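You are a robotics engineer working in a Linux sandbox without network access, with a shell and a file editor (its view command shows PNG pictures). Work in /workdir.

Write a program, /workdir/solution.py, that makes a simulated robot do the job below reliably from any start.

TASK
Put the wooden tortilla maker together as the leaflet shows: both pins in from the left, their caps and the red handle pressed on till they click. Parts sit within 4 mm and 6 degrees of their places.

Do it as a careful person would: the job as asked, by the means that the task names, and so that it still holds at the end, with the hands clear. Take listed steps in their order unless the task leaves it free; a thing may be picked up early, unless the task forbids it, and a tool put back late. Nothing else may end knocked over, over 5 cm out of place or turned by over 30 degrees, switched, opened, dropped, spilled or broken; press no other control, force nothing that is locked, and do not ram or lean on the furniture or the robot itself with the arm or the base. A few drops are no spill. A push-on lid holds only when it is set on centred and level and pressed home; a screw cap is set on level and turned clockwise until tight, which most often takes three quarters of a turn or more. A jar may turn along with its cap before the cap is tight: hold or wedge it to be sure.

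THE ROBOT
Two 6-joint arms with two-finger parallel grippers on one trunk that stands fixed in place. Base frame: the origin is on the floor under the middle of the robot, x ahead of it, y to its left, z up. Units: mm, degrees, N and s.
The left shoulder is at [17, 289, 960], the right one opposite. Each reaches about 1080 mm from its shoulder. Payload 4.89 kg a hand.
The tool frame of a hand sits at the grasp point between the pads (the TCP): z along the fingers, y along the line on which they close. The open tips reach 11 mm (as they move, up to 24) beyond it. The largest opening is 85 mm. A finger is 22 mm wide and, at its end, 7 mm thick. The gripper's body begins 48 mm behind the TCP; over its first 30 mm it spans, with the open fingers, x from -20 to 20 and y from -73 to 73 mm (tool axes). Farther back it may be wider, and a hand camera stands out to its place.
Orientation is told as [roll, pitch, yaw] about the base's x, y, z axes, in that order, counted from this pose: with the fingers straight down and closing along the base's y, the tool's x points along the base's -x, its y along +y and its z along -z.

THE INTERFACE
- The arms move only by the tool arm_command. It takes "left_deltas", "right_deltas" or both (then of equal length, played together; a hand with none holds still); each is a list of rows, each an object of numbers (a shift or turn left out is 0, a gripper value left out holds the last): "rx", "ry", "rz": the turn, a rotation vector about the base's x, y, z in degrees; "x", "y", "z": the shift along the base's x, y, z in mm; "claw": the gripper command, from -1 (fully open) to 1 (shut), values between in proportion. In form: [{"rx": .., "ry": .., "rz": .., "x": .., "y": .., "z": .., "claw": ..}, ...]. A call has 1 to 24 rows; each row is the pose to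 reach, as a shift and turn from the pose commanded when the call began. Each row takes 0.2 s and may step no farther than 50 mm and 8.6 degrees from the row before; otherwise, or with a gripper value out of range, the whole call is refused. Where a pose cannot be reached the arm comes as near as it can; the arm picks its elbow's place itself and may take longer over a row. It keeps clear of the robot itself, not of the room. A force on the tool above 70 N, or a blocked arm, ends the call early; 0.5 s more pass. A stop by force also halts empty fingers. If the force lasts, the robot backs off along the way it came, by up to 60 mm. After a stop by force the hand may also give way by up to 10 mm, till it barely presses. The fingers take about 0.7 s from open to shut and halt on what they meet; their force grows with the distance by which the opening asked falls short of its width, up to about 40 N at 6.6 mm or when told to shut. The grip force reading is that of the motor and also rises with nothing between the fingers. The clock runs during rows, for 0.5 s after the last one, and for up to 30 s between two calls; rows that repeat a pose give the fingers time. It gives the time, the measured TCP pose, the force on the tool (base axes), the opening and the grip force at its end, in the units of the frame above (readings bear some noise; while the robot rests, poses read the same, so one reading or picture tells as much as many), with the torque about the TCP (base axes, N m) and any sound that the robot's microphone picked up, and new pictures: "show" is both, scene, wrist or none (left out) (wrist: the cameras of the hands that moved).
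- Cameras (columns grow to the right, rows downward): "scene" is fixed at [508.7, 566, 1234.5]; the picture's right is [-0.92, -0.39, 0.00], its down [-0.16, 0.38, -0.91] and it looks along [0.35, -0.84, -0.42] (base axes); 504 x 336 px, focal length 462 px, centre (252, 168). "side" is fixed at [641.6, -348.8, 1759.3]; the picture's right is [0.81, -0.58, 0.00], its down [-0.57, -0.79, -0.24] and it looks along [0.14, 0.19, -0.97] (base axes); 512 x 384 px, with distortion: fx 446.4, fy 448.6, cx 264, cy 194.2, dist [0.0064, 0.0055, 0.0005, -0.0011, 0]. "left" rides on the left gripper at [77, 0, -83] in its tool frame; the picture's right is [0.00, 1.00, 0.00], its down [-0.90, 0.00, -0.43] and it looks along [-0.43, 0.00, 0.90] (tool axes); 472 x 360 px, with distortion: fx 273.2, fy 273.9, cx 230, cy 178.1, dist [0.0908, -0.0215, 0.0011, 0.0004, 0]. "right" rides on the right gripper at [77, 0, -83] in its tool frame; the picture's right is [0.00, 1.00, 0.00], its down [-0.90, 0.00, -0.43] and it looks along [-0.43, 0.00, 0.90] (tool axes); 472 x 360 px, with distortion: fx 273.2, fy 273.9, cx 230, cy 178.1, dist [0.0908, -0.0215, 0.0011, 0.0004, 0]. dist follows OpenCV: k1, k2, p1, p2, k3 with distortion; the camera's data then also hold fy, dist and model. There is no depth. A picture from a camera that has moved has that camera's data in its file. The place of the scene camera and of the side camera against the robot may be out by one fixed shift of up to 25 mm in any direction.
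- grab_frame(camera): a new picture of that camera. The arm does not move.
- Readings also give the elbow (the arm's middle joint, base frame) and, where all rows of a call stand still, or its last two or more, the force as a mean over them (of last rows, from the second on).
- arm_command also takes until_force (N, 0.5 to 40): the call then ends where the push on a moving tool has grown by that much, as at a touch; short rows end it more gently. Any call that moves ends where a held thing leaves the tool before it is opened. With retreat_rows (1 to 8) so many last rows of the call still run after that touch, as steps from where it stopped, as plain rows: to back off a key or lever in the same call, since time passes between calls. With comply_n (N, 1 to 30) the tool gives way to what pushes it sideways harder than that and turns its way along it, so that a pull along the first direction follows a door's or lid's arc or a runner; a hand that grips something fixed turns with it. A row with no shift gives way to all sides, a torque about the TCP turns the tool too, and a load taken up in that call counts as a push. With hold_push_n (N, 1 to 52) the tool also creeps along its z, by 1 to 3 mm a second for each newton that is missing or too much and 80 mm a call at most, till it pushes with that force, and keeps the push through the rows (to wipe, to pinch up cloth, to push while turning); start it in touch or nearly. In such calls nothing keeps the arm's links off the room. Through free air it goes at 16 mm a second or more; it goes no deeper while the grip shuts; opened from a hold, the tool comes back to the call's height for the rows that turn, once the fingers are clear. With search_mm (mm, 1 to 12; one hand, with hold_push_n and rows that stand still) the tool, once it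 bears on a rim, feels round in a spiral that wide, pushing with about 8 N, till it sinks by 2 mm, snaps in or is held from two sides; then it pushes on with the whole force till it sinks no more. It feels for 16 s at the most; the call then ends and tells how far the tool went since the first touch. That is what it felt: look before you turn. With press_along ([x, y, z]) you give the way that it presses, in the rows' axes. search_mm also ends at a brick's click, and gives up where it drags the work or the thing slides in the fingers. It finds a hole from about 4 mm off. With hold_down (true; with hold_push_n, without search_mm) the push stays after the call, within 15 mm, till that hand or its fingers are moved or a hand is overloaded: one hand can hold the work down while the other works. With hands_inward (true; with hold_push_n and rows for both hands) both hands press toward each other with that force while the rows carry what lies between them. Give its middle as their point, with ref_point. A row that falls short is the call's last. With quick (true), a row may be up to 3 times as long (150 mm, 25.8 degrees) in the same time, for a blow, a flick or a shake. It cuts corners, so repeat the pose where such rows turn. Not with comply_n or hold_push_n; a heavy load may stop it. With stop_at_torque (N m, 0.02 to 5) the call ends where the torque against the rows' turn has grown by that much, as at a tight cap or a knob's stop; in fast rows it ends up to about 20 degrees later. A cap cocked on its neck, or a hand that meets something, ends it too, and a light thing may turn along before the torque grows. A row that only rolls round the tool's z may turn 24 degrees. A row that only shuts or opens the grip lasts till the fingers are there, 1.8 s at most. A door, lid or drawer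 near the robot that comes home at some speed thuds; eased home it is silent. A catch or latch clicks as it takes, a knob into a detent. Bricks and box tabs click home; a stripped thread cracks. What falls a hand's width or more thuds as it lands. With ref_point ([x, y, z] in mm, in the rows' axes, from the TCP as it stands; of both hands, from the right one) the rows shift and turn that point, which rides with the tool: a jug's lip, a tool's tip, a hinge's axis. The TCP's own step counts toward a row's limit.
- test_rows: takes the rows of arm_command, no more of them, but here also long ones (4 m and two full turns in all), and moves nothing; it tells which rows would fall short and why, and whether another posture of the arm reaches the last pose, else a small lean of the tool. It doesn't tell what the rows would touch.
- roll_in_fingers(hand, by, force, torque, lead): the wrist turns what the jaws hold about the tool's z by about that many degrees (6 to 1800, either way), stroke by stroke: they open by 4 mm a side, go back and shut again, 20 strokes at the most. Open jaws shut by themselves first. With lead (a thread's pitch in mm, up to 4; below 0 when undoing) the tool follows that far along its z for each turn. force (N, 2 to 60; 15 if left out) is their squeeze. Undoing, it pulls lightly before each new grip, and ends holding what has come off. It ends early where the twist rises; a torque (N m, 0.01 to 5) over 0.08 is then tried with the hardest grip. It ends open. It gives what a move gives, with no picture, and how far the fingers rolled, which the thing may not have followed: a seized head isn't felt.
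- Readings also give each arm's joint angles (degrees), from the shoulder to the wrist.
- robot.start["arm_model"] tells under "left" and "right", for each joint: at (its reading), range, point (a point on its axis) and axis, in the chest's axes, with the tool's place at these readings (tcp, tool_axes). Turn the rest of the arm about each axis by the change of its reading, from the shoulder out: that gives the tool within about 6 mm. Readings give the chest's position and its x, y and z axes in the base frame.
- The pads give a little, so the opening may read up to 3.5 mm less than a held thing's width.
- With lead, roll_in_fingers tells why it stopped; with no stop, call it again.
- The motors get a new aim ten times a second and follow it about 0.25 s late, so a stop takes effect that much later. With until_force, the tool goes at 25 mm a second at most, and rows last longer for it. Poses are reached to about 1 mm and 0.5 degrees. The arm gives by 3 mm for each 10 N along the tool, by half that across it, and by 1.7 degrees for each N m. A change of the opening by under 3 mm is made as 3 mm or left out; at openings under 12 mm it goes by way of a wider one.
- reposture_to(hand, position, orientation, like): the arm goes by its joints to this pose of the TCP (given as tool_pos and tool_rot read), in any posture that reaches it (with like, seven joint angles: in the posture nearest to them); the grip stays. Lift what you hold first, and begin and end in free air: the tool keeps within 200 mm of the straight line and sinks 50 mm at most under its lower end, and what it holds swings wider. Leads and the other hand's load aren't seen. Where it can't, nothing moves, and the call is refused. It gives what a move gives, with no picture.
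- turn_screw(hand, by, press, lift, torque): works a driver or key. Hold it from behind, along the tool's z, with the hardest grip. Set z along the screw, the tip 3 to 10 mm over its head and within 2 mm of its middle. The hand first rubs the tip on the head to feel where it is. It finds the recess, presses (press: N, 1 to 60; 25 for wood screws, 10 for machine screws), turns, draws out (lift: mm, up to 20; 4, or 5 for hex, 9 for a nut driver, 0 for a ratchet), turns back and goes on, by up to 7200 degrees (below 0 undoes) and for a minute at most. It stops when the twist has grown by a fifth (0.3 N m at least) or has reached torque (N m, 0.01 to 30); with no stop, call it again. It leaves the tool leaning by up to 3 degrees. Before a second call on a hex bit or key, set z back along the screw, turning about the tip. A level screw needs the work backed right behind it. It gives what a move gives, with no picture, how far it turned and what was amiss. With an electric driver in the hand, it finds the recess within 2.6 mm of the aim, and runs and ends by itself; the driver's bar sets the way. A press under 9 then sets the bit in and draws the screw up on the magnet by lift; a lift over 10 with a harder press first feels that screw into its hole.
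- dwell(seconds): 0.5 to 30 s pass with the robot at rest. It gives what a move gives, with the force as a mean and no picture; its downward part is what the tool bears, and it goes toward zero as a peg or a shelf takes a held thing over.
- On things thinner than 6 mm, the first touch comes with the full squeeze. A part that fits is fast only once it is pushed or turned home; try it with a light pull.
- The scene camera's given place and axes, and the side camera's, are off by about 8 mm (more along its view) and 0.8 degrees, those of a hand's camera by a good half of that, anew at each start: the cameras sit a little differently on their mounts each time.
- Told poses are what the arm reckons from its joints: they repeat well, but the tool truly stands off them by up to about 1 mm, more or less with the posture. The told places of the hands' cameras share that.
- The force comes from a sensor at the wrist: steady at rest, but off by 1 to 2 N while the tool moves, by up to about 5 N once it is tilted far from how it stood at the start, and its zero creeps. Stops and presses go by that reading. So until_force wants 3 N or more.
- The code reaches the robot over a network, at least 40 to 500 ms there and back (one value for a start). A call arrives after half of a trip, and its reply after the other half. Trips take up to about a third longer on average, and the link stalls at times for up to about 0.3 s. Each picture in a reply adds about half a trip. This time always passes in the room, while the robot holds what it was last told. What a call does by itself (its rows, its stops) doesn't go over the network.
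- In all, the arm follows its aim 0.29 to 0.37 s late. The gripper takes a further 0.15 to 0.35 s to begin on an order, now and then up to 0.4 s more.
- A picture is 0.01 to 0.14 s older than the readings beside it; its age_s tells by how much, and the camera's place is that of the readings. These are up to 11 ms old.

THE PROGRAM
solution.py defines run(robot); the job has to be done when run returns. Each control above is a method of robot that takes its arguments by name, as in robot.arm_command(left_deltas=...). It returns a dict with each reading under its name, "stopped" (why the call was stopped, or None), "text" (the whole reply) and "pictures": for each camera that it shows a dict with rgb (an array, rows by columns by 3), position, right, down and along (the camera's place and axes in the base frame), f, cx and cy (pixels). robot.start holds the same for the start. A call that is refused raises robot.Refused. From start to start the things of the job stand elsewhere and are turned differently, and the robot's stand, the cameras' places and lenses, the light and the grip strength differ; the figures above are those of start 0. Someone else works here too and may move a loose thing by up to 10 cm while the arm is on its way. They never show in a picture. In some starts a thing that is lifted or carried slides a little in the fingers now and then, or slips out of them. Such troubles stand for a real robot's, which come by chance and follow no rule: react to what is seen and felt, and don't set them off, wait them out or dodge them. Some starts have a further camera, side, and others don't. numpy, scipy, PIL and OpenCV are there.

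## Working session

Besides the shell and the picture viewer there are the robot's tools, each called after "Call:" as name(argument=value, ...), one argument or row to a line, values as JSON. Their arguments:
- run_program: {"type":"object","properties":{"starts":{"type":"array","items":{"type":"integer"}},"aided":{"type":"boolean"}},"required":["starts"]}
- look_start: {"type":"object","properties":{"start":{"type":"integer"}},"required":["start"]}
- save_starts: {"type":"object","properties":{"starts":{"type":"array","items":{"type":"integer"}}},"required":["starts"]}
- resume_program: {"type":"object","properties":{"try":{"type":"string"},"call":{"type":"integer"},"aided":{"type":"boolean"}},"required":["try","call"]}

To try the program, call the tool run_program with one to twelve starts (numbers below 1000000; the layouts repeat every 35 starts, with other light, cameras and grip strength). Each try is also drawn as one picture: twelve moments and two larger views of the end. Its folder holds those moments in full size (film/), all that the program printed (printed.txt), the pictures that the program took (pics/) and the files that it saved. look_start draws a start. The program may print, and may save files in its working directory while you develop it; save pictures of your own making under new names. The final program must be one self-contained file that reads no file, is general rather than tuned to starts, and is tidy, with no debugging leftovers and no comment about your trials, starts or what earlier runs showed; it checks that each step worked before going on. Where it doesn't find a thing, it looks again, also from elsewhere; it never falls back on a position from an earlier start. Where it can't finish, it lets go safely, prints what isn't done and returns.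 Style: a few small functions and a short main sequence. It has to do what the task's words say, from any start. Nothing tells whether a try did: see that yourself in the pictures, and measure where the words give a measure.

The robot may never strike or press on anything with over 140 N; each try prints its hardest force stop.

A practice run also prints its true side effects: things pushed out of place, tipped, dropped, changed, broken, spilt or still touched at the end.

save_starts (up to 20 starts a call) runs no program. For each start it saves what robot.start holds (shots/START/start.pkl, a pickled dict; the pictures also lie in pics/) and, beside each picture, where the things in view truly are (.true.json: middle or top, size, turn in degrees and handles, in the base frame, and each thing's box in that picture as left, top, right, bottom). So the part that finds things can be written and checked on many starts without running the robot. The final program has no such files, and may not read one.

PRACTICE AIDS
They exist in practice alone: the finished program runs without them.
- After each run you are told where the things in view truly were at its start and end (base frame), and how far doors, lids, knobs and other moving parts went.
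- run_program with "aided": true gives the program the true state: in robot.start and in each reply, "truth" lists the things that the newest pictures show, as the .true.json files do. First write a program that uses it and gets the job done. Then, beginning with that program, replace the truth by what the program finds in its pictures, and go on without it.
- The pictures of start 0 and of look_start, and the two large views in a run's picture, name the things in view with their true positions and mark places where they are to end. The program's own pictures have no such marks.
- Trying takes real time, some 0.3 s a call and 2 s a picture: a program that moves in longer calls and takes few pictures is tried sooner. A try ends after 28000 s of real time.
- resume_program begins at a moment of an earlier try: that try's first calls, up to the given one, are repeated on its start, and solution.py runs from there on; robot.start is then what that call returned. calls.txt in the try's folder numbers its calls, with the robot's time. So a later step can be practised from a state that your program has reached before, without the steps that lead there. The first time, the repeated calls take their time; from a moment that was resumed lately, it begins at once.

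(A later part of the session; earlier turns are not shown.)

```bash
cd /workdir && cat src/40_vision.py src/45_fit.py
```

```text
# ---------------------------------------------------------------- seeing

class Body:
    """A thing with a shape and a pose: in the base frame, or in that of the hand or the body that carries it."""

    def __init__(self, kind, T, hand=None, shape=None):
        self.kind, self.T, self.hand, self.on = kind, T, hand, None
        self.shape = shape or SHAPES[kind]
        self.came_from, self.clicked = None, False

    def world(self, tools=None):
        return tools[self.hand] @ self.T if self.hand else self.on.T @ self.T if self.on else self.T


@functools.lru_cache(None)
def pads(width):
    tip, half = fingertip(width), width / 2
    outline = [(-11, tip - 37), (11, tip - 37), *ring(6.5, tip - 4.5, 4.5, 16)[:5], *ring(-6.5, tip - 4.5, 4.5, 16)[4:9]]
    return Shape([Prism(1, s * half, s * (half + 6.6), outline) for s in (1, -1)], spacing=2, outline_only=True)


@functools.lru_cache(None)
def gripper(width):
    """The hand without its pads; the camera's housing is the last prism."""
    tip, half = fingertip(width), width / 2
    prisms = [box(-20, 20, -30, 30, -78, -48), Prism(2, -290, -78, ring(0, 0, 43, 8, 22.5)), box(-62, -38, -22, 22, -122, -74)]
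    for s in (1, -1):
        links = [(half, tip - 36), (half + 26, tip - 32), (half + 33, tip - 45), (half / 3 + 61, -65), (half / 3 + 61, -88), (0, -88), (0, -55)]
        links = cv2.convexHull(np.float32(links))[:, 0] * (s, 1)
        prisms += [box(-10, 10, s * (half + 6.5), s * (half + 16), tip - 38, tip - 2), Prism(0, -20, 20, links)]
    return Shape(prisms + [box(38, 112, -19, 19, -128, -76)], spacing=12)


class View:
    """A picture of a hand's camera, with the poses and openings of both hands."""

    def __init__(self, picture, side, mount, tools, widths):
        self.picture, self.side, self.mount, self.tools = picture, side, mount, tools
        self.rgb = cv2.GaussianBlur(picture["rgb"].astype(np.float32), (0, 0), 0.6)
        self.told = pose(*picture["position"])
        self.told[:3, :3] = Rotation.from_matrix(np.c_[picture["right"], picture["down"], picture["along"]]).as_matrix()
        self.error = np.zeros(6)
        self.pads = {s: Body("pads", np.eye(4), s, pads(round(w, 1))) for s, w in widths.items()}
        self.hands = [Body("gripper", np.eye(4), s, gripper(round(w))) for s, w in widths.items()] + list(self.pads.values())

    @property
    def camera(self):
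        return self.told @ twist(self.mount + self.error)

    def shine(self):
        """High on narrow things that are brighter than their surroundings and rich in fine lines."""
        grey = np.log(self.rgb.mean(2) + 10)
        fine = cv2.GaussianBlur(abs(grey - cv2.GaussianBlur(grey, (0, 0), 1.5)), (0, 0), 1)
        bright = cv2.morphologyEx(grey, cv2.MORPH_TOPHAT, np.ones((31, 31), np.uint8))
        return np.sqrt(fine / (fine + 0.025) * (bright + 0.04) / (bright + 0.18))

    def project(self, points):
        c = self.picture
        local = apply(inverse(self.camera), points)
        x, y = np.moveaxis(local[..., :2] / np.maximum(local[..., 2:], 1), -1, 0)
        k1, k2, p1, p2, k3 = c.get("dist", np.zeros(5))
        r = np.minimum(x * x + y * y, 2)
        radial = 1 + r * (k1 + r * (k2 + r * k3))
        u = x * radial + 2 * p1 * x * y + p2 * (r + 2 * x * x)
        v = y * radial + 2 * p2 * x * y + p1 * (r + 2 * y * y)
        return np.where(r[..., None] < 2, np.stack([c["f"] * u + c["cx"], c.get("fy", c["f"]) * v + c["cy"]], -1), -99)

    def place_of(self, body):
        """Where a body is; what the camera's own hand holds shares the error of this view."""
        T = body.world(self.tools)
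        return self.camera @ inverse(self.told @ twist(self.mount)) @ T if body.hand == self.side else T

    def shows(self, points, bodies=(), but=None):
        """Which points lie in the picture and are hidden neither by the bodies nor by a hand."""
        uv, eye = self.project(points), self.camera[:3, 3]
        shown = ((uv > 4) & (uv < np.array(self.rgb.shape[1::-1]) - 5)).all(1)
        for body in [*bodies, *self.hands]:
            if body is not but and shown.any():
                to_body = inverse(self.place_of(body))
                own = body.kind == "gripper" and body.hand == self.side
                shown[shown] = ~body.shape.hides(apply(to_body, points[shown]), apply(to_body, eye), skip_last=own)
        return shown

    def sample(self, uv, image=None):
        uv = np.float32(uv)
        return cv2.remap(self.rgb if image is None else image, uv[..., 0], uv[..., 1], cv2.INTER_LINEAR, borderMode=cv2.BORDER_REPLICATE)


class Edges:
    """The edge points of a body that a view shows, and the picture's contrast across each of them."""

    def __init__(self, view, body, others):
        self.view, self.body = view, body
        T = view.place_of(body)
        index = body.shape.seen_from(apply(inverse(T), view.camera[:3, 3]))
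        if body.kind in PIN_LENGTH:
            index = index[(body.shape.points[index, 0] < 0) | (abs(body.shape.tangents[index, 0]) < 0.9)]
        self.index = index[view.shows(apply(T, body.shape.points[index]), others, but=body)]

    def measure(self, reach):
        view, shape, index = self.view, self.body.shape, self.index
        T, camera = view.place_of(self.body), view.camera
        self.points = apply(T, shape.points[index])
        self.uv = view.project(self.points)
        along = unit(view.project(self.points + 0.1 * shape.tangents[index] @ T[:3, :3].T) - self.uv)
        across = np.c_[-along[:, 1], along[:, 0]]
        local = apply(inverse(camera), self.points)
        self.rate = np.c_[across, -(across * local[:, :2]).sum(1) / local[:, 2]] * (view.picture["f"] / local[:, 2:]) @ camera[:3, :3].T
        outward = np.where((self.rate @ T[:3, :3] * (shape.n1 + shape.n2)[index]).sum(1) < 0, -1, 1)[:, None]
        across, self.rate = across * outward, self.rate * outward
        steps = np.arange(-reach - 1.25, reach + 1.3, 0.5)
        grid = self.uv[:, None] + across[:, None] * steps[:, None]
        profile = np.mean([view.sample(grid + k * along[:, None]) for k in (-2.2, -0.7, 0.7, 2.2)], axis=0)
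        level = profile.mean((1, 2), keepdims=True) + 8
        light = (profile / level) ** 2.2 * np.sqrt(level * 100) / 2.2
        self.contrast = norm(light[:, 3:] - light[:, :-3])
        self.trust = np.where(self.points[:, 2] < TABLE + (4.5 if self.body.kind == "bottom board" else 1.5), 0.15, 1.0)
        self.offsets = steps[:-3] + 0.75

    def peaks(self):
        """For each point: how many pixels off the nearest clear edge lies, and how clear it is."""
        c, offsets = self.contrast, self.offsets
        merit = (c[:, 1:-1] >= c[:, 2:]) * (c[:, 1:-1] > c[:, :-2]) * np.sqrt(c[:, 1:-1]) * np.exp(-(offsets[1:-1] / offsets[-1]) ** 2)
        i, j = np.arange(len(c)), merit.argmax(1) + 1
        before, peak, after = c[i, j - 1], c[i, j], c[i, j + 1]
        found = merit.max(1) > 0
        return found * (offsets[j] + 0.25 * (before - after) / np.minimum(before - 2 * peak + after, -1e-6)), found * np.clip((peak - 3) / 9, 0, 1)

    def slopes(self, frame):
        """Pixels across the edges for each mm and degree of a twist about a frame."""
        return np.c_[self.rate @ frame[:3, :3], np.radians(np.cross(self.points - frame[:3, 3], self.rate)) @ frame[:3, :3]]


class Shaft(Edges):
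    """The middle line of a pin, in mm. Bright steel shows streaks all along it: its outline is where they end."""

    ACROSS = np.arange(-14, 14.1, 0.25)

    def __init__(self, view, body, others):
        self.view, self.body = view, body
        x = np.arange(5, PIN_LENGTH[body.kind])
        shown = view.shows(apply(view.place_of(body), np.outer(x, [1, 0, 0])), others, but=body)
        self.index = x[ndimage.binary_erosion(shown, iterations=3) & (shown.sum() > 25)]

    def streaks(self, slope):
        grid = self.points[:, None] + (self.ACROSS + slope * self.along[:, None])[..., None] * self.rate[0]
        return np.gradient(np.log(self.view.sample(self.view.project(grid)) + 30), axis=1)

    def measure(self, reach):
        T = self.view.place_of(self.body)
        self.points, self.along = apply(T, np.outer(self.index, [1, 0, 0])), self.index - self.index.mean()
        sight = self.view.camera[:3, 3] - self.points.mean(0)
        self.rate = np.tile(unit(np.cross(T[:3, 0], sight)), (len(self.index), 1))
        self.trust = np.full(len(self.index), 0.25)
        slope = 0.0
        for step in (0.016, 0.002):
            slope = max(slope + step * np.arange(-6, 7), key=lambda s: (self.streaks(s).mean(0) ** 2).sum())
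        contrast = np.mean([norm(piece.mean(0)) for piece in np.array_split(self.streaks(slope), 1 + len(self.index) // 40)], axis=0)
        level = contrast / (contrast + 0.02)
        blur = 0.3 + 1.3 * norm(sight) / self.view.picture["f"]
        beyond = abs(np.arange(-8, 8.1, 0.25)) - 4
        bands = [abs(beyond) < 0.3, beyond < 0, (beyond > blur) & (beyond < blur + 2)]
        score = np.correlate(level, sum(w * band / band.sum() for w, band in zip((0.6, 0.4, -1), bands)), "valid")
        self.miss, self.clarity = (score.argmax() - len(score) // 2) / 4 + slope * self.along, np.clip(score.max() / 0.25, 0, 1)

    def peaks(self):
        return self.miss, np.full(len(self.miss), self.clarity)


FLAT = np.array([1.0, 1, 0, 0, 0, 1])
MOUNT_SPREAD = np.array([4, 4, 4, 0.4, 0.4, 0.4])
VIEW_SPREAD = np.array([0.3, 0.3, 0.3, 0.03, 0.03, 0.03])


def pivot(body):
    """The frame about which a body is varied: between the pads if it is held, else at its middle."""
    return pose(z=16) if body.hand else body.T @ pose(*body.shape.middle)


def vary(body, by):
    frame = pivot(body)
    body.T = frame @ twist(by) @ np.linalg.solve(frame, body.T)


def body_slopes(edges, body):
    return edges.slopes(edges.view.place_of(body) @ inverse(body.T) @ pivot(body))


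def gather(views, bodies, others):
    """The visible edges of the bodies and of what is mounted on them."""
    bodies = [*bodies, *(b for b in others if b.on in bodies and b not in bodies)]
    found = [Edges(view, body, others) for view in views for body in bodies]
    found += [Shaft(view, body, others) for view in views for body in bodies if body.kind in PIN_LENGTH and body.hand != view.side]
    return [e for e in found if len(e.index) > 5]


def align(views, body, span, others=()):
    """Moves a body, within the span, to where most of its edges meet contrast."""
    edges = [e for e in gather(views, [body], others) if not isinstance(e, Shaft)]
    if not edges:
        return
    for e in edges:
        e.measure(24)
    every = slice(None, None, 1 + sum(len(e.index) for e in edges) // 600)
    slopes = np.float32(np.concatenate([body_slopes(e, body) for e in edges])[every] * span)
    merit = np.concatenate([e.contrast / (e.contrast + 15) * e.trust[:, None] for e in edges])[every]
    best, rng = np.zeros((1, 6)), np.random.default_rng(0)
    for scale, blur in ((1, 2.0), (0.3, 1.0), (0.1, 0.5)):
        tries = np.clip(np.resize(best, (2000, 6)) + rng.uniform(-scale, scale, (2000, 6)), -1, 1)
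        columns = np.clip(2 * np.float32(tries) @ slopes.T + merit.shape[1] / 2, 0, merit.shape[1] - 1).astype(np.int32)
        scores = ndimage.gaussian_filter1d(merit, blur)[np.arange(len(merit)), columns].sum(1)
        best = tries[np.argsort(-scores * (1 - 0.02 * ((tries * (span > 0)) ** 2).sum(1)))[:8]]
    vary(body, best[0] * span)


def fit(views, spreads, others=(), reaches=(3, 2, 2), calibrate=False):
    """Least squares on the edges: the bodies' poses, a small error of each view and, if asked, the cameras' mounts.

    The poses come out as the arm of the first view reckons."""
    edges = gather(views, spreads, others)
    unknown = {**spreads, **{view: VIEW_SPREAD * (1 if calibrate else 0.5 if view.side == views[0].side else 2.5) for view in views}}
    mounts = {view.side: view.mount for view in views if calibrate}
    if calibrate:
        unknown.update({side: MOUNT_SPREAD for side in mounts})
        edges += [Edges(view, view.pads[view.side], others) for view in views]
    slot = {key: slice(6 * i, 6 * i + 6) for i, key in enumerate(unknown)}
    scale = np.concatenate(list(unknown.values()))
    total = np.zeros(len(scale))
    for reach in reaches if edges else ():
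        rows, misses, weights = [], [], []
        for e in edges:
            e.measure(reach)
            miss, clarity = e.peaks()
            J = np.zeros((len(miss), len(scale)))
            for body in {e.body, e.body.on} & slot.keys():
                J[:, slot[body]] = body_slopes(e, body)
            if e.body.hand != e.view.side:
                J[:, slot[e.view]] = -e.slopes(e.view.camera)
            if calibrate:
                J[:, slot[e.view.side]] = -e.slopes(e.view.camera)
            rows.append(J * scale)
            misses.append(miss)
            weights.append(clarity * e.trust)
        J, miss, weight, step = np.concatenate(rows), np.concatenate(misses), np.concatenate(weights), np.zeros(len(scale))
        for width in (0.5, 0.3, 0.22, 0.22):
            weighted = J.T * (0.7 * weight / (1 + ((miss - J @ step) / (width * reach)) ** 2))
            step = np.linalg.solve(weighted @ J + np.eye(len(scale)), weighted @ miss - total)
        total += step
        step *= scale
        for body in spreads:
            vary(body, step[slot[body]])
        for view in views:
            view.error += step[slot[view]]
        for side, mount in mounts.items():
            mount += step[slot[side]]


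def match(views, body, others=(), rims_only=False):
    """The share of a body's visible edges that the pictures bear out."""
    hit, total = 0.0, 5.0
    for e in gather(views, [body], others):
        e.measure(2)
        miss, clarity = e.peaks()
        weight = e.trust * (body.shape.is_rim[e.index] if rims_only else 1)
        hit += weight @ (clarity * np.exp(-miss ** 2))
        total += weight.sum()
    return hit / total


def trace_pin(views, body, others, span, turns):
    """Fits a lying pin by its shine against its own shadow; returns the correlation."""
    length, frame = PIN_LENGTH[body.kind] + HEAD, body.T @ pose(-HEAD)
    x, y = np.meshgrid(np.arange(-span - 10, length + span + 11), np.arange(-span - 20, span + 21))
    points = apply(frame, np.stack([x, y, 0 * x], -1))
    total, weights = np.zeros(x.shape), 1e-6
    for view in views:
        weight = view.shows(points.reshape(-1, 3), others, but=body).reshape(x.shape) * (300 / norm(points - view.camera[:3, 3])) ** 4
        total, weights = total + weight * view.sample(view.project(points), view.shine), weights + weight
    best = 0.0, body.T
    cells = np.stack([x - length / 2, y, 0 * x], -1)[span:-span, span:-span]
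    for yaw in np.add.outer(turns, np.linspace(-1200, 1200, 25) / length).ravel():
        u, v, _ = np.moveaxis(apply(pose(length / 2, yaw=-yaw), cells), -1, 0)
        outline = np.clip(np.minimum(np.where(u < HEAD, 8.5, 4.5) - abs(v), length / 2 + 0.5 - abs(u - length / 2)) / 2 + 0.5, 0, 1)
        _, score, _, at = cv2.minMaxLoc(cv2.matchTemplate(np.float32(total / weights), np.float32(outline), cv2.TM_CCOEFF_NORMED))
        if score > best[0]:
            best = score, frame @ pose(length / 2 + at[0] - span, at[1] - span, yaw=yaw) @ pose(HEAD - length / 2)
    body.T = best[1]
    return best[0]
```

```bash
cd /workdir && cat src/50_find.py src/60_plan.py
```

```text
# ---------------------------------------------------------------- finding parts on the table

CELL = 2.5
FOUND = 0.14
SEARCH_LIMIT = (1150, 240)
LEAFLET_WIDTH = 430.0
LYING = {
    "bottom board": pose(), "top board": pose(), "block": pose(), "lever": pose(z=12), "cap": pose(z=9), "handle": pose(z=14),
    "long pin": pose(z=8.8, pitch=1.6), "short pin": pose(z=8.8, pitch=3.7),
}
SEARCH = {
    "bottom board": ((0, 180), 20), "top board": ((0, 90, 180, 270), 24), "block": ((0,), 7), "lever": ((0, 180), 10),
    "cap": ((0, 45, 90, 135), 7), "handle": ((0, 180), 7), "long pin": ((0,), 14), "short pin": ((0,), 14),
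}


def lying(kind, x, y, yaw):
    return pose(x, y, TABLE, yaw=yaw) @ LYING[kind]


def silhouette(shape, to_cells, size):
    mask = np.zeros(size, np.uint8)
    for prism in shape.prisms:
        cv2.fillConvexPoly(mask, cv2.convexHull(np.int32(np.round(to_cells(prism.corners)[:, 1::-1] * 16))), 1, shift=4)
    return mask


def grown(mask, mm):
    return cv2.distanceTransform(np.uint8(mask == 0), cv2.DIST_L2, 5) <= mm / CELL


def mean_over(image, mask):
    return cv2.filter2D(np.float32(image), -1, np.float32(mask / mask.sum()), borderType=cv2.BORDER_REPLICATE)


class TopView:
    """Pictures laid onto the table's plane, as maps of what each cell looks like."""

    def __init__(self, views, low, high, bodies=()):
        self.low = np.array(low, float)
        xy = np.stack(np.meshgrid(*(np.arange(a, b, CELL) for a, b in zip(low, high)), indexing="ij"), -1)
        self.xy, self.size = xy, xy.shape[:2]
        points = np.insert(xy, 2, TABLE + 9, axis=2)
        layers = np.array([self.layer(view, points, bodies) for view in views])
        count = np.isfinite(layers[..., 0]).sum(0)
        ranked = np.sort(layers, axis=0)
        middle = [np.take_along_axis(ranked, np.maximum(k, 0)[None, ..., None], 0)[0] for k in ((count - 1) // 2, count // 2)]
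        self.seen = count > 0
        self.red_green, self.green_blue, self.light, self.darkness, self.detail = np.moveaxis(np.nan_to_num(np.mean(middle, axis=0)), -1, 0)

    @staticmethod
    def layer(view, points, bodies):
        uv, shown = view.project(points), view.shows(points.reshape(-1, 3), bodies).reshape(points.shape[:2])
        log = np.log(view.rgb + 10)
        grey = log.mean(2)
        around = cv2.morphologyEx(cv2.GaussianBlur(grey, (0, 0), 1.5), cv2.MORPH_CLOSE, np.ones((41, 41), np.uint8))
        detail = abs(cv2.GaussianBlur(grey, (0, 0), 0.8) - cv2.GaussianBlur(grey, (0, 0), 2.5))
        maps = log[..., 0] - log[..., 1], log[..., 1] - log[..., 2], grey, around - grey, cv2.GaussianBlur(detail, (0, 0), 1.2)
        layer = np.dstack([view.sample(uv, cv2.GaussianBlur(m, (0, 0), 0.8)) for m in maps])
        plain = shown & (abs(layer[..., 0] + layer[..., 1]) < 0.4)
        if plain.any():
            layer -= np.median(layer[plain], axis=0)
        return np.where(shown[..., None], layer, np.nan)

    def cells(self, points):
        return (points[..., :2] - self.low) / CELL

    def covered(self, bodies):
        mask = np.zeros(self.size, bool)
        for b in bodies:
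            mask |= silhouette(b.shape, lambda p: self.cells(apply(b.world(), p)), self.size) > 0
        return mask

    def likeness(self, kind):
        def ramp(value, start, end):
            return np.clip((value - start) / (end - start), 0, 1)
        warm, red = self.red_green + self.green_blue, self.red_green - self.green_blue
        if kind == "handle":
            return ramp(red, 0.2, 0.6)
        if kind == "block":
            return ramp(self.red_green, 0.05, 0.2) * ramp(red, -0.02, 0.08)
        if kind == "cap":
            return ramp(self.darkness, 0.15, 0.6) * ramp(self.red_green, 0.25, 0.1)
        if kind in PIN_LENGTH:
            return ramp(self.detail, 0.004, 0.04) * ramp(warm, 0.35, 0.2)
        return ramp(warm, 0.12, 0.4) * ramp(red, 0.4, 0.2)

    def guesses(self, kind, taken, count):
        """The poses at which a part's outline best matches the map, away from the bodies already taken."""
        shape, free = SHAPES[kind], ~grown(self.covered(taken), 6) & self.seen & (self.xy < SEARCH_LIMIT).all(2)
        likeness = self.likeness(kind)
        half = int((shape.radius + 16) / CELL)
        yaws, scores = np.arange(0, 180, 45 if kind == "cap" else 4), []
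        for yaw in yaws:
            inside = silhouette(shape, lambda p: apply(pose(yaw=yaw), p - shape.middle) / CELL + half, (2 * half + 1,) * 2)
            around = grown(inside, 14) & ~grown(inside, 4)
            scores.append(mean_over(likeness * free, inside) - mean_over(likeness * np.where(free, 1, 0.5), around))
        score, yaw = np.max(scores, axis=0) * free, yaws[np.argmax(scores, axis=0)]
        peaks = np.argwhere((score == ndimage.maximum_filter(score, max(7, half // 2))) & (score > 0.2))
        peaks = sorted(map(tuple, peaks), key=lambda cell: -score[cell])[:count]
        return [(score[cell], self.xy[cell], yaw[cell]) for cell in peaks]

    def table_edge(self, before):
        """Where the table begins: the strongest line across the map that lies before the given x."""
        lines = self.likeness("long pin").mean(1) * (self.xy[:, 0, 0] < before)
        rise = np.gradient(ndimage.gaussian_filter1d(np.median(self.light, axis=1), 1.5))
        return self.xy[np.argmax(lines * (0.02 + abs(rise)) * self.seen.mean(1) ** 4), 0, 0]

    def leaflet(self, beyond, boards):
        """The leaflet's stand, from the bright line of its lower edge."""
        rise = np.clip(np.gradient(ndimage.gaussian_filter(self.light, 1), axis=0), -0.05, 0.05)
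        rise = np.float32(rise * self.likeness("long pin") * ~grown(self.covered(boards), 15))
        best = -np.inf, None
        for yaw in range(-20, 21):
            end = np.round(apply(pose(yaw=yaw), [0, LEAFLET_WIDTH / 2 / CELL, 0])[1::-1]).astype(int)
            line = cv2.line(np.zeros((201, 201), np.float32), 100 - end, 100 + end, 1)
            score = cv2.filter2D(rise, -1, line, borderType=cv2.BORDER_CONSTANT) * (self.xy[..., 0] > beyond)
            if score.max() > best[0]:
                best = score.max(), pose(*self.xy.reshape(-1, 2)[score.argmax()], TABLE, yaw=yaw)
        half = LEAFLET_WIDTH / 2 + 30
        return Body("leaflet", best[1], shape=Shape([Prism(1, -half, half, [(-10, 0), (130, 290), (300, 290), (300, 0)])], spacing=15))

    def clutter(self, known):
        """Large things on the table that are no part of the kit."""
        busy = np.max([self.likeness(kind) for kind in ("lever", "block", "long pin")], axis=0) > 0.6
        busy = ndimage.binary_fill_holes(busy & ~grown(self.covered(known), 20))
        labels, count = ndimage.label(grown(~grown(~busy, 13), 10))
        blobs = [np.float32(self.xy[labels == i + 1]) for i in range(count)]
        outlines = [cv2.approxPolyDP(cv2.convexHull(b), 3, True)[:, 0] for b in blobs if len(b) * CELL ** 2 > 11000]
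        return [Body("clutter", pose(z=TABLE), shape=Shape([Prism(2, 0, 65, outline)], spacing=10)) for outline in outlines]


def settle(views, body, others, span):
    """Fits a part that lies on the table by its edges; returns how well it matches."""
    turn = min(25.0, np.degrees(span / body.shape.radius))
    errors = [view.error.copy() for view in views]
    for share in () if body.kind in PIN_LENGTH else (1, 0.5):
        align(views, body, FLAT * [span, span, 0, 0, 0, turn] * share, others)
    fit(views, {body: FLAT * [3, 3, 0, 0, 0, turn]}, others)
    quality = match(views, body, others)
    for view, error in zip(views, errors):
        view.error = error
    body.T = lying(body.kind, *body.T[:2, 3], heading(body.T))
    return quality


def settle_pin(views, body, others, span):
    """The same for a pin that is too far away to show its outline."""
    for reach, turns in ((span, (0, 180)), (4, (0,))):
        quality = trace_pin(views, body, others, reach, turns) ** 2
        body.T = lying(body.kind, *body.T[:2, 3], heading(body.T))
    return quality


def find(body, views, top, others):
    """Sets a part's pose to its best supported place on the table; returns how well that is supported."""
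    best_merit, best_pose = 0.0, body.T
    turns, span = SEARCH[body.kind]
    for likeness, (x, y), yaw in top.guesses(body.kind, [b for b in others if body not in (b, b.on) and not b.hand], 4):
        if likeness * 0.8 < best_merit:
            break
        for turn in turns:
            origin = apply(pose(x, y, yaw=yaw + turn), -body.shape.middle)
            body.T = lying(body.kind, *origin[:2], yaw + turn)
            merit = likeness * (settle_pin if body.kind in PIN_LENGTH else settle)(views, body, others, span)
            vlog("   ", body.kind, round(likeness, 2), round(merit / likeness, 2), body.T[:2, 3].round(), round(heading(body.T)))  #DBG
            if merit > best_merit:
                best_merit, best_pose = merit, body.T
    body.T = best_pose
    return best_merit


class Scene:
    """The parts of the kit and what else stands on the table."""

    AREA = (540, -720), (1220, 300)

    def __init__(self):
        self.parts = [Body(kind, None) for kind in ("bottom board", "top board", "lever", "handle", "block", "cap", "cap", "long pin", "short pin")]
        self.base = self.parts[0]
        self.fixtures, self.edge = [], None

    @property
    def bodies(self):
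        return [part for part in self.parts if part.T is not None] + self.fixtures

    def group(self, part):
        return [part] + [other for other in self.parts if other.on is part]

    def map_room(self, views):
        """Calibrates the cameras on the fingers and the boards, and finds the table's edge and what is in the way."""
        fit(views, {}, reaches=(22, 16, 12, 8, 5, 3, 2), calibrate=True)
        top, boards = TopView(views, *self.AREA), []
        for board in self.parts[:2]:
            if find(board, views, top, boards) < FOUND:
                return False
            boards.append(board)
        fit(views, {board: FLAT * 5 for board in boards}, boards, (4, 3, 2, 2), calibrate=True)
        self.edge = top.table_edge(self.base.T[0, 3] - 110)
        self.fixtures = [Body("floor", pose(self.edge, 0, TABLE), shape=Shape([box(-400, 6, -1000, 600, -60, -50)], spacing=50)),
                         top.leaflet(self.base.T[0, 3] + 60, boards)]
        self.fixtures += top.clutter(boards + self.fixtures)
        return True

    def find_all(self, views):
        """Finds every part that is neither mounted nor held; returns those that it misses, which lose their pose."""
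        wanted = [part for part in self.parts if not part.on and not part.hand]
        for part in wanted[1:]:
            part.T = None
        for thin in (False, True):
            top = TopView(views, *self.AREA, self.bodies if thin else ())
            for part in wanted:
                if (part.kind in PIN_LENGTH) == thin:
                    merit = find(part, views, top, self.bodies)
                    log("found", part.kind, round(merit, 2), truth_error(part))  #DBG
                    if merit < FOUND and part is self.base:
                        return wanted
                    if merit < FOUND:
                        part.T = None
        return [part for part in wanted if part.T is None]

    def gap(self, shape, T, ignore=()):
        """How far a shape at a pose stays from what stands on the table."""
        standing = [b for b in self.bodies if not b.hand and b not in ignore]
        return min([gap_between(shape, T, b.shape, b.world()) for b in standing], default=FAR)

    def has_room(self, part, T, margin):
        return apply(T, part.shape.corners)[:, 0].min() > self.edge + 2 * margin and self.gap(part.shape, T, self.group(part)) > margin


# ---------------------------------------------------------------- choosing grips and ways

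# For each kind of part: the point between the pads, the jaws' turn, the width, the room under that point, a cost.
GRIP_POINTS = {
    "bottom board": [((FORK_X, 0, 68), 0, 64, 16, 0), ((FORK_X, 25, 70), 90, 32, 10, 60), ((FORK_X, -25, 70), 90, 32, 10, 60)],
    "top board": [((125, 0, 28), 90, 16, 7.5, 0), ((80, 0, 28), 0, 68, 7.5, 15), ((125, 20, 28), 90, 16, 7.5, 25), ((125, -20, 28), 90, 16, 7.5, 25)],
    "block": [((0, y, 13), 90, 28, 9, abs(y)) for y in (0, 20, -20)],
    "lever": [((x, 0, 0), 0, 24, 8, abs(x + 75) / 3) for x in (-75, -100, -50, -130, -160)],
    "long pin": [((x, 0, 0), 0, 8, room, abs(105 - x) / 2 + 9 * (4.5 - room)) for x in (105, 85, 60, 25, 150) for room in (4.5, 2.8)],
    "short pin": [((x, 0, 0), 0, 8, room, x - 15 + 5 * (6 - room)) for x in (15, 20, 32) for room in (6, 3)],
    "cap": [((-4.5, 0, 0), 0, 18, room, 5 * (7.5 - room)) for room in (7.5, 4.5)] + [((0, 0, 0), 90, 17, 7.5, 60)],
    "handle": [((x, 0, 0), 0, 28, 11, abs(x + 10)) for x in (-10, -22, 5, 18)] + [((0, 0, 0), 90, 62, 11, 60)],
}
BEST_TILT = {"cap": 10, "handle": 20}
ROUND = ("long pin", "short pin", "cap", "handle")
HOVER = 65.0
SHARED = np.array([740.0, 20.0])
BONE_RADII = np.repeat([65, 70, 80, 75, 50], 5)

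Grip = collections.namedtuple("Grip", "T width cost")
Plan = collections.namedtuple("Plan", "arm grip opening taken put")


class Trouble(Exception):
    """A step did not go as planned."""


@functools.lru_cache(None)
def grips(kind):
    found = []
    for (point, jaws, width, room, cost), flip, tilt in itertools.product(GRIP_POINTS[kind], (0, 180), range(-40, 41, 10)):
        bite = (room - 11 * abs(np.sin(np.radians(tilt)))) / np.cos(np.radians(tilt))
        T = pose(*point, 0, -tilt, jaws) @ pose(yaw=flip) @ DOWN @ pose(z=bite - fingertip(width))
        found.append(Grip(T, width, cost + abs(tilt - BEST_TILT.get(kind, 0)) ** 1.5 / 4 + (flip / 6 if kind in ROUND else 0)))
    return sorted(found, key=lambda grip: grip.cost)


@functools.lru_cache(None)
def symmetries(kind):
    """The turns under which a part stays the same, the smallest first."""
    if kind in ROUND:
        return [pose(roll=roll) for roll in sorted(range(-35, 36, 7), key=abs)]
    return [pose(), pose(yaw=180)] if kind == "block" else [pose()]


@functools.lru_cache(None)
def hand(width):
    tip, half = fingertip(width), width / 2
    return Shape(gripper(width).prisms + [box(-11, 11, s * half, s * (half + 7), tip - 37, tip) for s in (1, -1)], spacing=12)


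def height_of(shape, T):
    return apply(T, shape.corners)[:, 2].min() - TABLE


def hand_fits(scene, T, width, margin, ignore=()):
    shape = hand(round(width))
    return height_of(shape, T) > min(margin, 0.7) and scene.gap(shape, T, ignore) > margin


def hands_apart(arm, T, width, other, U, other_width, margin):
    bones = (norm(arm.bones(T)[:, None] - other.bones(U)) - BONE_RADII[:, None] - BONE_RADII).min()
    return bones > margin and gap_between(hand(round(width)), T, hand(round(other_width)), U) > margin


def way_to_take(scene, arm, part, T, grip):
    """The turn and the opening with which the hand gets at a part that lies at T, if any. Closing jaws may swivel a pin."""
    turns = [(turn, 0) for turn in symmetries(part.kind)[:7]]
    if part.kind in PIN_LENGTH:
        x = apply(grip.T, (0, 0, 20))[0]
        turns += [(pose(x, yaw=yaw) @ pose(-x), abs(yaw) / 2) for yaw in (20, -20, 40, -40)]
    for turn, wider in turns:
        tool = T @ turn @ grip.T
        if min(arm.slack(tool), arm.slack(shifted(tool, 30 * UP))) > 5 and (not wider or scene.has_room(part, T @ turn, 2)):
            for room, margin in ((22, 5), (14, 3), (8, 1.5)):
                opening = min(85, grip.width + room + wider)
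                if all(hand_fits(scene, tool @ pose(z=-back), opening, margin, [part]) for back in (0, 20, HOVER)):
                    return turn, opening
    return None


def way_to_put(scene, arm, part, stops, grip, margin=1):
    """The turn with which the hand can lead a part through the stops and let go at the last, if any."""
    for turn in symmetries(part.kind):
        tools = [T @ turn @ grip.T for T in stops]
        if all(arm.slack(tool) > 6 * margin for tool in tools) and all(hand_fits(scene, tool, min(85, grip.width + 10), 2 * margin - 1, scene.group(part)) for tool in tools):
            return turn
    return None


def holds(part, arms):
    return list(itertools.product(grips(part.kind), arms))


def plan_transfer(scene, options, part, T, stops):
    """The best of these grips and arms to bring a part that lies at T through the stops, if any."""
    best, least = None, np.inf
    for grip, arm in options:
        if grip.cost >= least:
            break
        put = way_to_put(scene, arm, part, stops, grip)
        take = None if put is None else way_to_take(scene, arm, part, T, grip)
        if take:
            slack = min(arm.slack(T @ take[0] @ grip.T), arm.slack(stops[-1] @ put @ grip.T))
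            cost = grip.cost + 1.5 * norm(turn_between(pose(), take[0])) + 10 * abs(put[1, 2]) + abs(grip.width + 22 - take[1]) + 400 / (slack + 15)
            if cost < least:
                best, least = Plan(arm, grip, take[1], take[0], put), cost
    return best


def free_spots(scene, part, near, yaws):
    """Poses in which a part can lie clear of the rest, the nearest to a point first."""
    for x, y in sorted(itertools.product(range(660, 1000, 25), range(-600, 200, 25)), key=lambda xy: norm(xy - near[:2])):
        for yaw in yaws:
            T = lying(part.kind, *apply(pose(x, y, yaw=yaw), -part.shape.middle)[:2], yaw)
            if all(scene.has_room(part, shifted(T, rise * UP), 18) for rise in (0, 30)):
                yield T


def plan_stopover(scene, arms, last_arms, part, stops):
    """Where to lay a part down so that a second grip can bring it through the stops, and how to get it there."""
    T = part.world()
    first = [(grip, arm) for grip, arm in holds(part, arms) if way_to_take(scene, arm, part, T, grip)]
    second = [(grip, arm) for grip, arm in holds(part, last_arms) if way_to_put(scene, arm, part, stops, grip) is not None]
    turn = wrap(heading(stops[-1]) - heading(T))
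    for spot in free_spots(scene, part, SHARED, heading(T) + np.array([turn, turn / 2, turn / 2 + 180, 0])) if first and second else ():
        if all(any(way_to_take(scene, arm, part, shifted(spot, (8, y, 0)), grip) for grip, arm in second) for y in (8, -8)):
            plan = plan_transfer(scene, first, part, T, [shifted(spot, 30 * UP), spot])
            if plan:
                return plan, spot
    raise Trouble(f"there is no way to take the {part.kind} to its place")


def plan_drag(scene, arms, goal):
    """A grip on the bottom board and the poses through which it slides to a goal, if any."""
    base = scene.base
    start, turn = np.r_[base.T[:2, 3], heading(base.T)], wrap(heading(goal) - heading(base.T))
    margin = min(5, scene.gap(base.shape, base.T, scene.group(base)) - 1)
    for angle, share in itertools.product([turn] + [turn - 360 * np.sign(turn)] * int(abs(turn) > 90), (1, 0, 0.5)):
        shift = np.r_[goal[:2, 3] - start[:2], 0]
        corners = start + np.array([0 * shift, share * shift, share * shift + (0, 0, angle), shift + (0, 0, angle)])
        stops = [v for a, b in zip(corners, corners[1:]) for v in np.linspace(a, b, int(np.ceil(norm((b - a) / (12, 12, 5)))) + 1)[1:]]
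        path = [lying(base.kind, *v) for v in stops]
        plan = all(scene.has_room(base, T, margin) for T in path) and plan_transfer(scene, holds(base, arms), base, base.T, path[::-3])
        if plan:
            return plan, path
    return None


def ways_to_push(scene, arm, contacts, width, reserve, ignore=()):
    """The hand's poses, in the frame of a contact, in which the fingers' sides push along that frame's x."""
    options = itertools.product((3, 15, 25, 35), range(-35, 36, 7), (0, 180))
    for tilt, roll, flip in sorted(options, key=lambda o: 2 * abs(o[0] - 15) + abs(o[1]) + o[2]):
        tool = pose(-5.3, roll=roll) @ pose(pitch=-tilt) @ DOWN @ pose(6.5, 0, 4.5 - fingertip(width), yaw=flip)
        if all(arm.slack(T @ tool) > reserve for T in contacts) and hand_fits(scene, contacts[0] @ tool, width, 2, ignore):
            yield tool


def suits(scene, arms, T, pin, reserve):
    """Whether both hands can work on a pin while the bottom board is at T."""
    (left, right), group, length = arms, scene.group(scene.base) + [pin], PIN_LENGTH[pin.kind]
    head, far_side = T @ SEATS[pin.kind] @ pose(-HEAD), T @ far_side_of(SEATS[pin.kind])
    ways = (ways_to_push(scene, left, [head @ pose(30 - length), head @ pose(25)], 0, reserve, group),
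            ways_to_push(scene, right, [far_side @ pose(-35), far_side @ pose(25)], 28, reserve, group))
    return abs(heading(T)) < 30 and all(next(way, None) is not None for way in ways) and scene.gap(pin.shape, head @ pose(4 - length), group) > 2
```

```bash
cd /workdir && cat runs/021_start36/log.txt | cut -c1-260 | head -120; ls runs/021_start36 | head -80
```

```text
[38] found bottom board 0.56 (array([ 935., -229.]), 4)
[38] found top board 0.56 (array([927.,  82.]), -84)
[38] found lever 0.61 (array([1008., -354.]), -2)
[38] found handle 0.67 (array([ 747., -417.]), 97)
[38] found block 0.85 (array([751., -32.]), 78)
[38] found cap 0.59 (array([ 853., -476.]), 118)
[38] found cap 0.58 (array([ 689., -321.]), 108)
[38] found long pin 0.45 (array([ 702., -122.]), -78)
[38] found short pin 0.49 (array([ 920., -446.]), -59)
[38] CHECKPOINT 0 18
[38] plan top board left (69.6 0.0 40.5 | -61.6 -0.0 169.1) 85 [0. 0. 0.] [0. 0. 0.]
[58] hover top board 0.61 (-1.9 -0.1 0.0 | 0.0 0.0 0.1)
[65] gripped 67.6 [-0.15  1.    1.02] 36.8 (0.1 -0.5 -0.5 | 0.4 0.1 0.1)
[66]   ! left ['stopped in row 2 (left hand): the held thing left the tool; the commanded pose is now the measured one']
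[66] TROUBLE the left arm was stopped on its way 25
[66] CHECKPOINT t25 25
[116] found bottom board 0.55 (array([ 935., -229.]), 4)
[116] found top board 0.57 (array([930.,  78.]), -84)
[116] found lever 0.58 (array([1008., -354.]), -2)
[116] found handle 0.66 (array([ 747., -417.]), 97)
[116] found block 0.86 (array([751., -32.]), 78)
[116] found cap 0.59 (array([ 853., -476.]), 118)
[116] found cap 0.58 (array([ 689., -321.]), 108)
[116] found long pin 0.44 (array([ 701., -121.]), -78)
[116] found short pin 0.49 (array([ 921., -447.]), -59)
[116] plan top board left (69.6 0.0 40.5 | -61.6 -0.0 169.1) 85 [0. 0. 0.] [0. 0. 0.]
[130] hover top board 0.62 (-1.4 -0.0 0.0 | 0.0 0.0 0.1)
[137] gripped 68.0 [-0.8   1.    1.65] 37.7 (0.1 -0.3 -0.8 | 0.0 0.0 0.2)
[138]   ! left ['stopped in row 3 (left hand): the held thing left the tool; the commanded pose is now the measured one']
[138] TROUBLE the left arm was stopped on its way 54
[138] CHECKPOINT t54 54
[185] found bottom board 0.55 (array([ 935., -229.]), 4)
[185] found top board 0.58 (array([933.,  76.]), -84)
[185] found lever 0.57 (array([1008., -354.]), -2)
[185] found handle 0.66 (array([ 747., -417.]), 97)
[185] found block 0.86 (array([751., -32.]), 78)
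[185] found cap 0.59 (array([ 853., -476.]), 118)
[185] found cap 0.57 (array([ 689., -321.]), 109)
[185] found long pin 0.44 (array([ 702., -121.]), -78)
[185] found short pin 0.47 (array([ 921., -447.]), -59)
[185] plan top board left (69.6 0.0 40.5 | -61.6 -0.0 169.1) 85 [0. 0. 0.] [0. 0. 0.]
[200] hover top board 0.62 (-1.7 0.0 0.0 | 0.0 0.0 0.1)
[207] gripped 68.0 [-0.43  0.65  1.1 ] 38.3 (-0.2 -0.4 -0.1 | -0.1 -0.0 0.1)
[219]   ! left ['stopped in row 24 (left hand): the held thing left the tool; the commanded pose is now the measured one']
[219] TROUBLE the left arm was stopped on its way 84
[219] CHECKPOINT t84 84
[266] found bottom board 0.55 (array([ 935., -229.]), 4)
[266] found top board 0.5 (array([789.,  46.]), -4)
[266] found lever 0.58 (array([1008., -355.]), -2)
[266] found handle 0.66 (array([ 747., -417.]), 97)
[266] found block 0.82 (array([746., -34.]), 79)
[266] found cap 0.6 (array([ 853., -476.]), 119)
[266] found cap 0.57 (array([ 689., -321.]), 108)
[266] found long pin 0.44 (array([ 702., -121.]), -78)
[266] found short pin 0.48 (array([ 921., -447.]), -59)
[279] plan top board right (78.1 0.0 39.0 | 0.0 -10.0 0.0) 85 [0. 0. 0.] [0. 0. 0.]
[285] hover top board 0.63 (-0.7 -0.2 0.0 | 0.0 0.0 -0.1)
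[292] gripped 68.0 [-0.57 -0.8   1.27] 37.7 (0.2 0.1 -0.2 | 0.1 -0.0 -0.1)
[296] vantage left -35.0 40 35 50
[302]   base (-0.2 0.5 0.0 | 0.0 0.0 0.0) [0.41 0.73]
[302]   locate top board 0.65 (-0.1 -0.1 0.8 | -0.2 0.1 0.1) 0.58 (-0.2 0.0 1.0 | -0.3 0.1 0.1)
[302] aim (1.3 -0.6 39.4 | 0.2 0.4 -0.3)
[305] lead (0.5 0.5 -0.2 | -0.1 -0.1 -0.4) [ 0.2 -0.2 -3.4] 68.0
[306]   base (1.4 -1.5 0.0 | 0.0 0.0 -0.1) [0.49 0.67]
[306]   locate top board 0.73 (-0.3 0.1 0.2 | -0.1 0.0 0.0) 0.66 (-0.3 0.2 0.3 | -0.1 -0.0 -0.0)
[306] aim (0.2 0.9 -0.2 | -0.0 -0.1 -0.1)
[308] lead (0.2 0.9 -0.2 | -0.0 -0.1 -0.1) [ 0.1 -0.2 -3.4] 68.0
[313]   ! right ['stopped in row 24 (right hand): UF']
[313] lead (0.5 0.4 12.3 | -0.0 -0.6 -0.0) [-0.2 -0.8 -2.3] 68.0
[315] lead (0.4 0.7 -0.4 | -0.0 -0.2 -0.0) [ 0.1 -0.5 -4. ] 68.0
[323] lead (0.9 0.7 11.0 | 0.2 -0.7 0.0) [-4.6 -1.3 20.2] 68.0
[326] lead (0.3 0.2 -0.5 | -0.0 -0.1 -0.0) [-0.1 -0.6 -3.6] 68.0
[334] lead (0.9 0.4 1.8 | 0.2 -0.3 0.0) [2.5 1.8 1.7] 68.0
[340]   base (0.2 -0.5 0.0 | 0.0 0.0 0.2) [0.43 0.56]
[340]   locate top board 0.34 (0.7 -0.1 0.0 | 0.0 0.0 -0.4) 0.69 (-0.5 -1.0 6.5 | 0.3 2.4 -0.0)
[340] CHECK top board 0.69 (-0.5 -1.0 6.5 | 0.3 2.4 -0.0)
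[340] TROUBLE the top board does not sit right 128
[340] CHECKPOINT t128 128
[382] found bottom board 0.49 (array([ 934., -229.]), 4)
[382] found lever 0.48 (array([1008., -354.]), -2)
[382] found handle 0.66 (array([ 747., -417.]), 97)
[382] found block 0.87 (array([746., -34.]), 79)
[382] found cap 0.59 (array([ 853., -476.]), 118)
[382] found cap 0.58 (array([ 689., -321.]), 108)
[382] found long pin 0.44 (array([ 702., -122.]), -78)
[382] found short pin 0.47 (array([ 921., -447.]), -59)
[395] plan top board right (80.0 0.0 37.3 | 0.0 0.0 0.0) 85 [0. 0. 0.] [0. 0. 0.]
[401]   base (-0.0 -0.3 0.0 | 0.0 0.0 -0.1) [0.67]
[401]   locate top board 0.72 (0.8 0.1 0.0 | -0.0 0.0 0.1) 0.64 (0.9 0.1 0.1 | -0.1 0.1 0.1)
[401] hover top board 0.72 (0.0 -0.1 -0.0 | 0.0 -0.0 -0.1)
[408] gripped 68.0 [-0.07 -0.66  1.25] 37.9 (-0.0 0.0 -0.2 | 0.0 0.1 -0.2)
[410] vantage left 0.0 40 0 50
[416]   base (1.0 0.6 0.0 | 0.0 0.0 0.1) [0.6  0.73]
[416]   locate top board 0.65 (0.3 0.0 0.2 | 0.3 -0.5 0.1) 0.60 (1.2 -0.1 -0.3 | 0.6 -0.7 0.2)
[416] aim (0.1 1.2 39.4 | -0.0 -0.2 0.0)
[419] lead (0.3 0.2 -0.2 | -0.0 -0.2 0.0) [ 0.   0.1 -3.4] 68.0
[420]   base (0.1 1.0 0.0 | 0.0 0.0 -0.0) [0.68 0.77]
[420]   locate top board 0.64 (-0.2 0.0 0.1 | 0.1 -0.1 0.1) 0.60 (-0.9 0.2 0.4 | 0.0 -0.1 0.0)
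[420] aim (0.7 -0.5 -0.2 | -0.1 -0.3 -0.1)
[422] lead (0.7 -0.5 -0.2 | -0.1 -0.3 -0.1) [-0.2  0.1 -3.2] 68.0
[427] lead (-0.2 -0.5 -0.2 | -0.1 -0.2 -0.1) [-0.2 -0.6 -3.1] 68.0
[432]   base (0.1 -0.1 0.0 | 0.0 0.0 -0.2) [0.58 0.68]
[432]   locate top board 0.71 (0.1 0.5 0.0 | 0.0 0.0 -0.2) 0.68 (0.9 0.1 -0.5 | 0.1 0.0 0.0)
[432] CHECK top board 0.71 (0.1 0.5 0.0 | 0.0 0.0 -0.2)
[432] CHECKPOINT 1 166
[436] plan long pin left (101.3 0.0 21.0 | 0.0 -10.0 0.0) 30 [0. 0. 0.] [7. 0. 0.]
[442] hover long pin 0.78 (0.9 -0.9 0.0 | 0.0 0.0 -0.5)
[449] gripped 8.0 [-0.98  0.45  0.35] 37.9 (-0.1 0.1 0.3 | -0.2 -0.1 -0.1)
[452] vantage right 0.0 40 0 -50
[459]   base (-1.1 1.6 0.0 | 0.0 0.0 0.2) [0.53 0.76]
[459]   locate long pin 0.71 (0.6 -0.0 0.1 | 0.0 0.2 0.0) 0.65 (1.0 0.0 0.2 | -0.1 0.3 -0.0)
[459] aim (1.5 8.0 38.9 | -0.0 -0.0 -0.5)
[462] lead (0.3 0.3 -0.3 | -0.0 -0.1 -0.0) [-0.8  0.4 -0.2] 8.0
[463]   base (1.2 -1.2 0.0 | 0.0 0.0 -0.1) [0.81 0.76]
[463]   locate long pin 0.72 (-0.6 0.0 -0.0 | -0.0 -0.1 -0.0) 0.65 (-0.9 -0.0 0.1 | 0.0 -0.1 0.0)
[463] aim (-0.1 -1.0 -0.0 | -0.0 -0.1 0.1)
[465] lead (-0.6 -0.0 -0.5 | -0.0 -0.1 0.1) [-1.   0.5 -0.6] 8.0
[476]   ! right ['stopped in row 6 (right hand): UF']
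[476] touch (-1.3 -0.4 0.1 | -0.2 -0.0 0.3)
[483] lead (-0.6 0.0 -0.1 | -0.0 -0.0 0.1) [-0.5  0.5 -1.4] 8.0
calls.txt
cp_0.pkl
cp_1.pkl
cp_2.pkl
cp_3.pkl
cp_4.pkl
cp_5.pkl
cp_6.pkl
cp_7.pkl
cp_8.pkl
cp_t128.pkl
cp_t25.pkl
cp_t54.pkl
cp_t84.pkl
film
film.png
log.txt
pics
printed.txt
s001_hover.pkl
s002_hover.pkl
s003_hover.pkl
s004_hover.pkl
s005_topboard.pkl
s006_topboard.pkl
s007_topboard.pkl
s008_topboard.pkl
s009_hover.pkl
s010_topboard.pkl
s011_topboard.pkl
s012_topboard.pkl
s013_hover.pkl
s014_longpin.pkl
s015_longpin.pkl
s016_mouth.pkl
s017_hover.pkl
s018_cap.pkl
s019_cap.pkl
s020_hover.pkl
s021_topboard.pkl
s022_block.pkl
s023_topboard.pkl
s024_block.pkl
s025_block.pkl
s026_hover.pkl
s027_hover.pkl
s028_lever.pkl
s029_lever.pkl
s030_lever.pkl
s031_hover.pkl
s032_hover.pkl
s033_shortpin.pkl
s034_shortpin.pkl
s035_mouth.pkl
s036_hover.pkl
s037_cap.pkl
s038_cap.pkl
s039_mouth.pkl
s040_hover.pkl
s041_lever.pkl
s042_handle.pkl
s043_lever.pkl
s044_handle.pkl
solution.py
```

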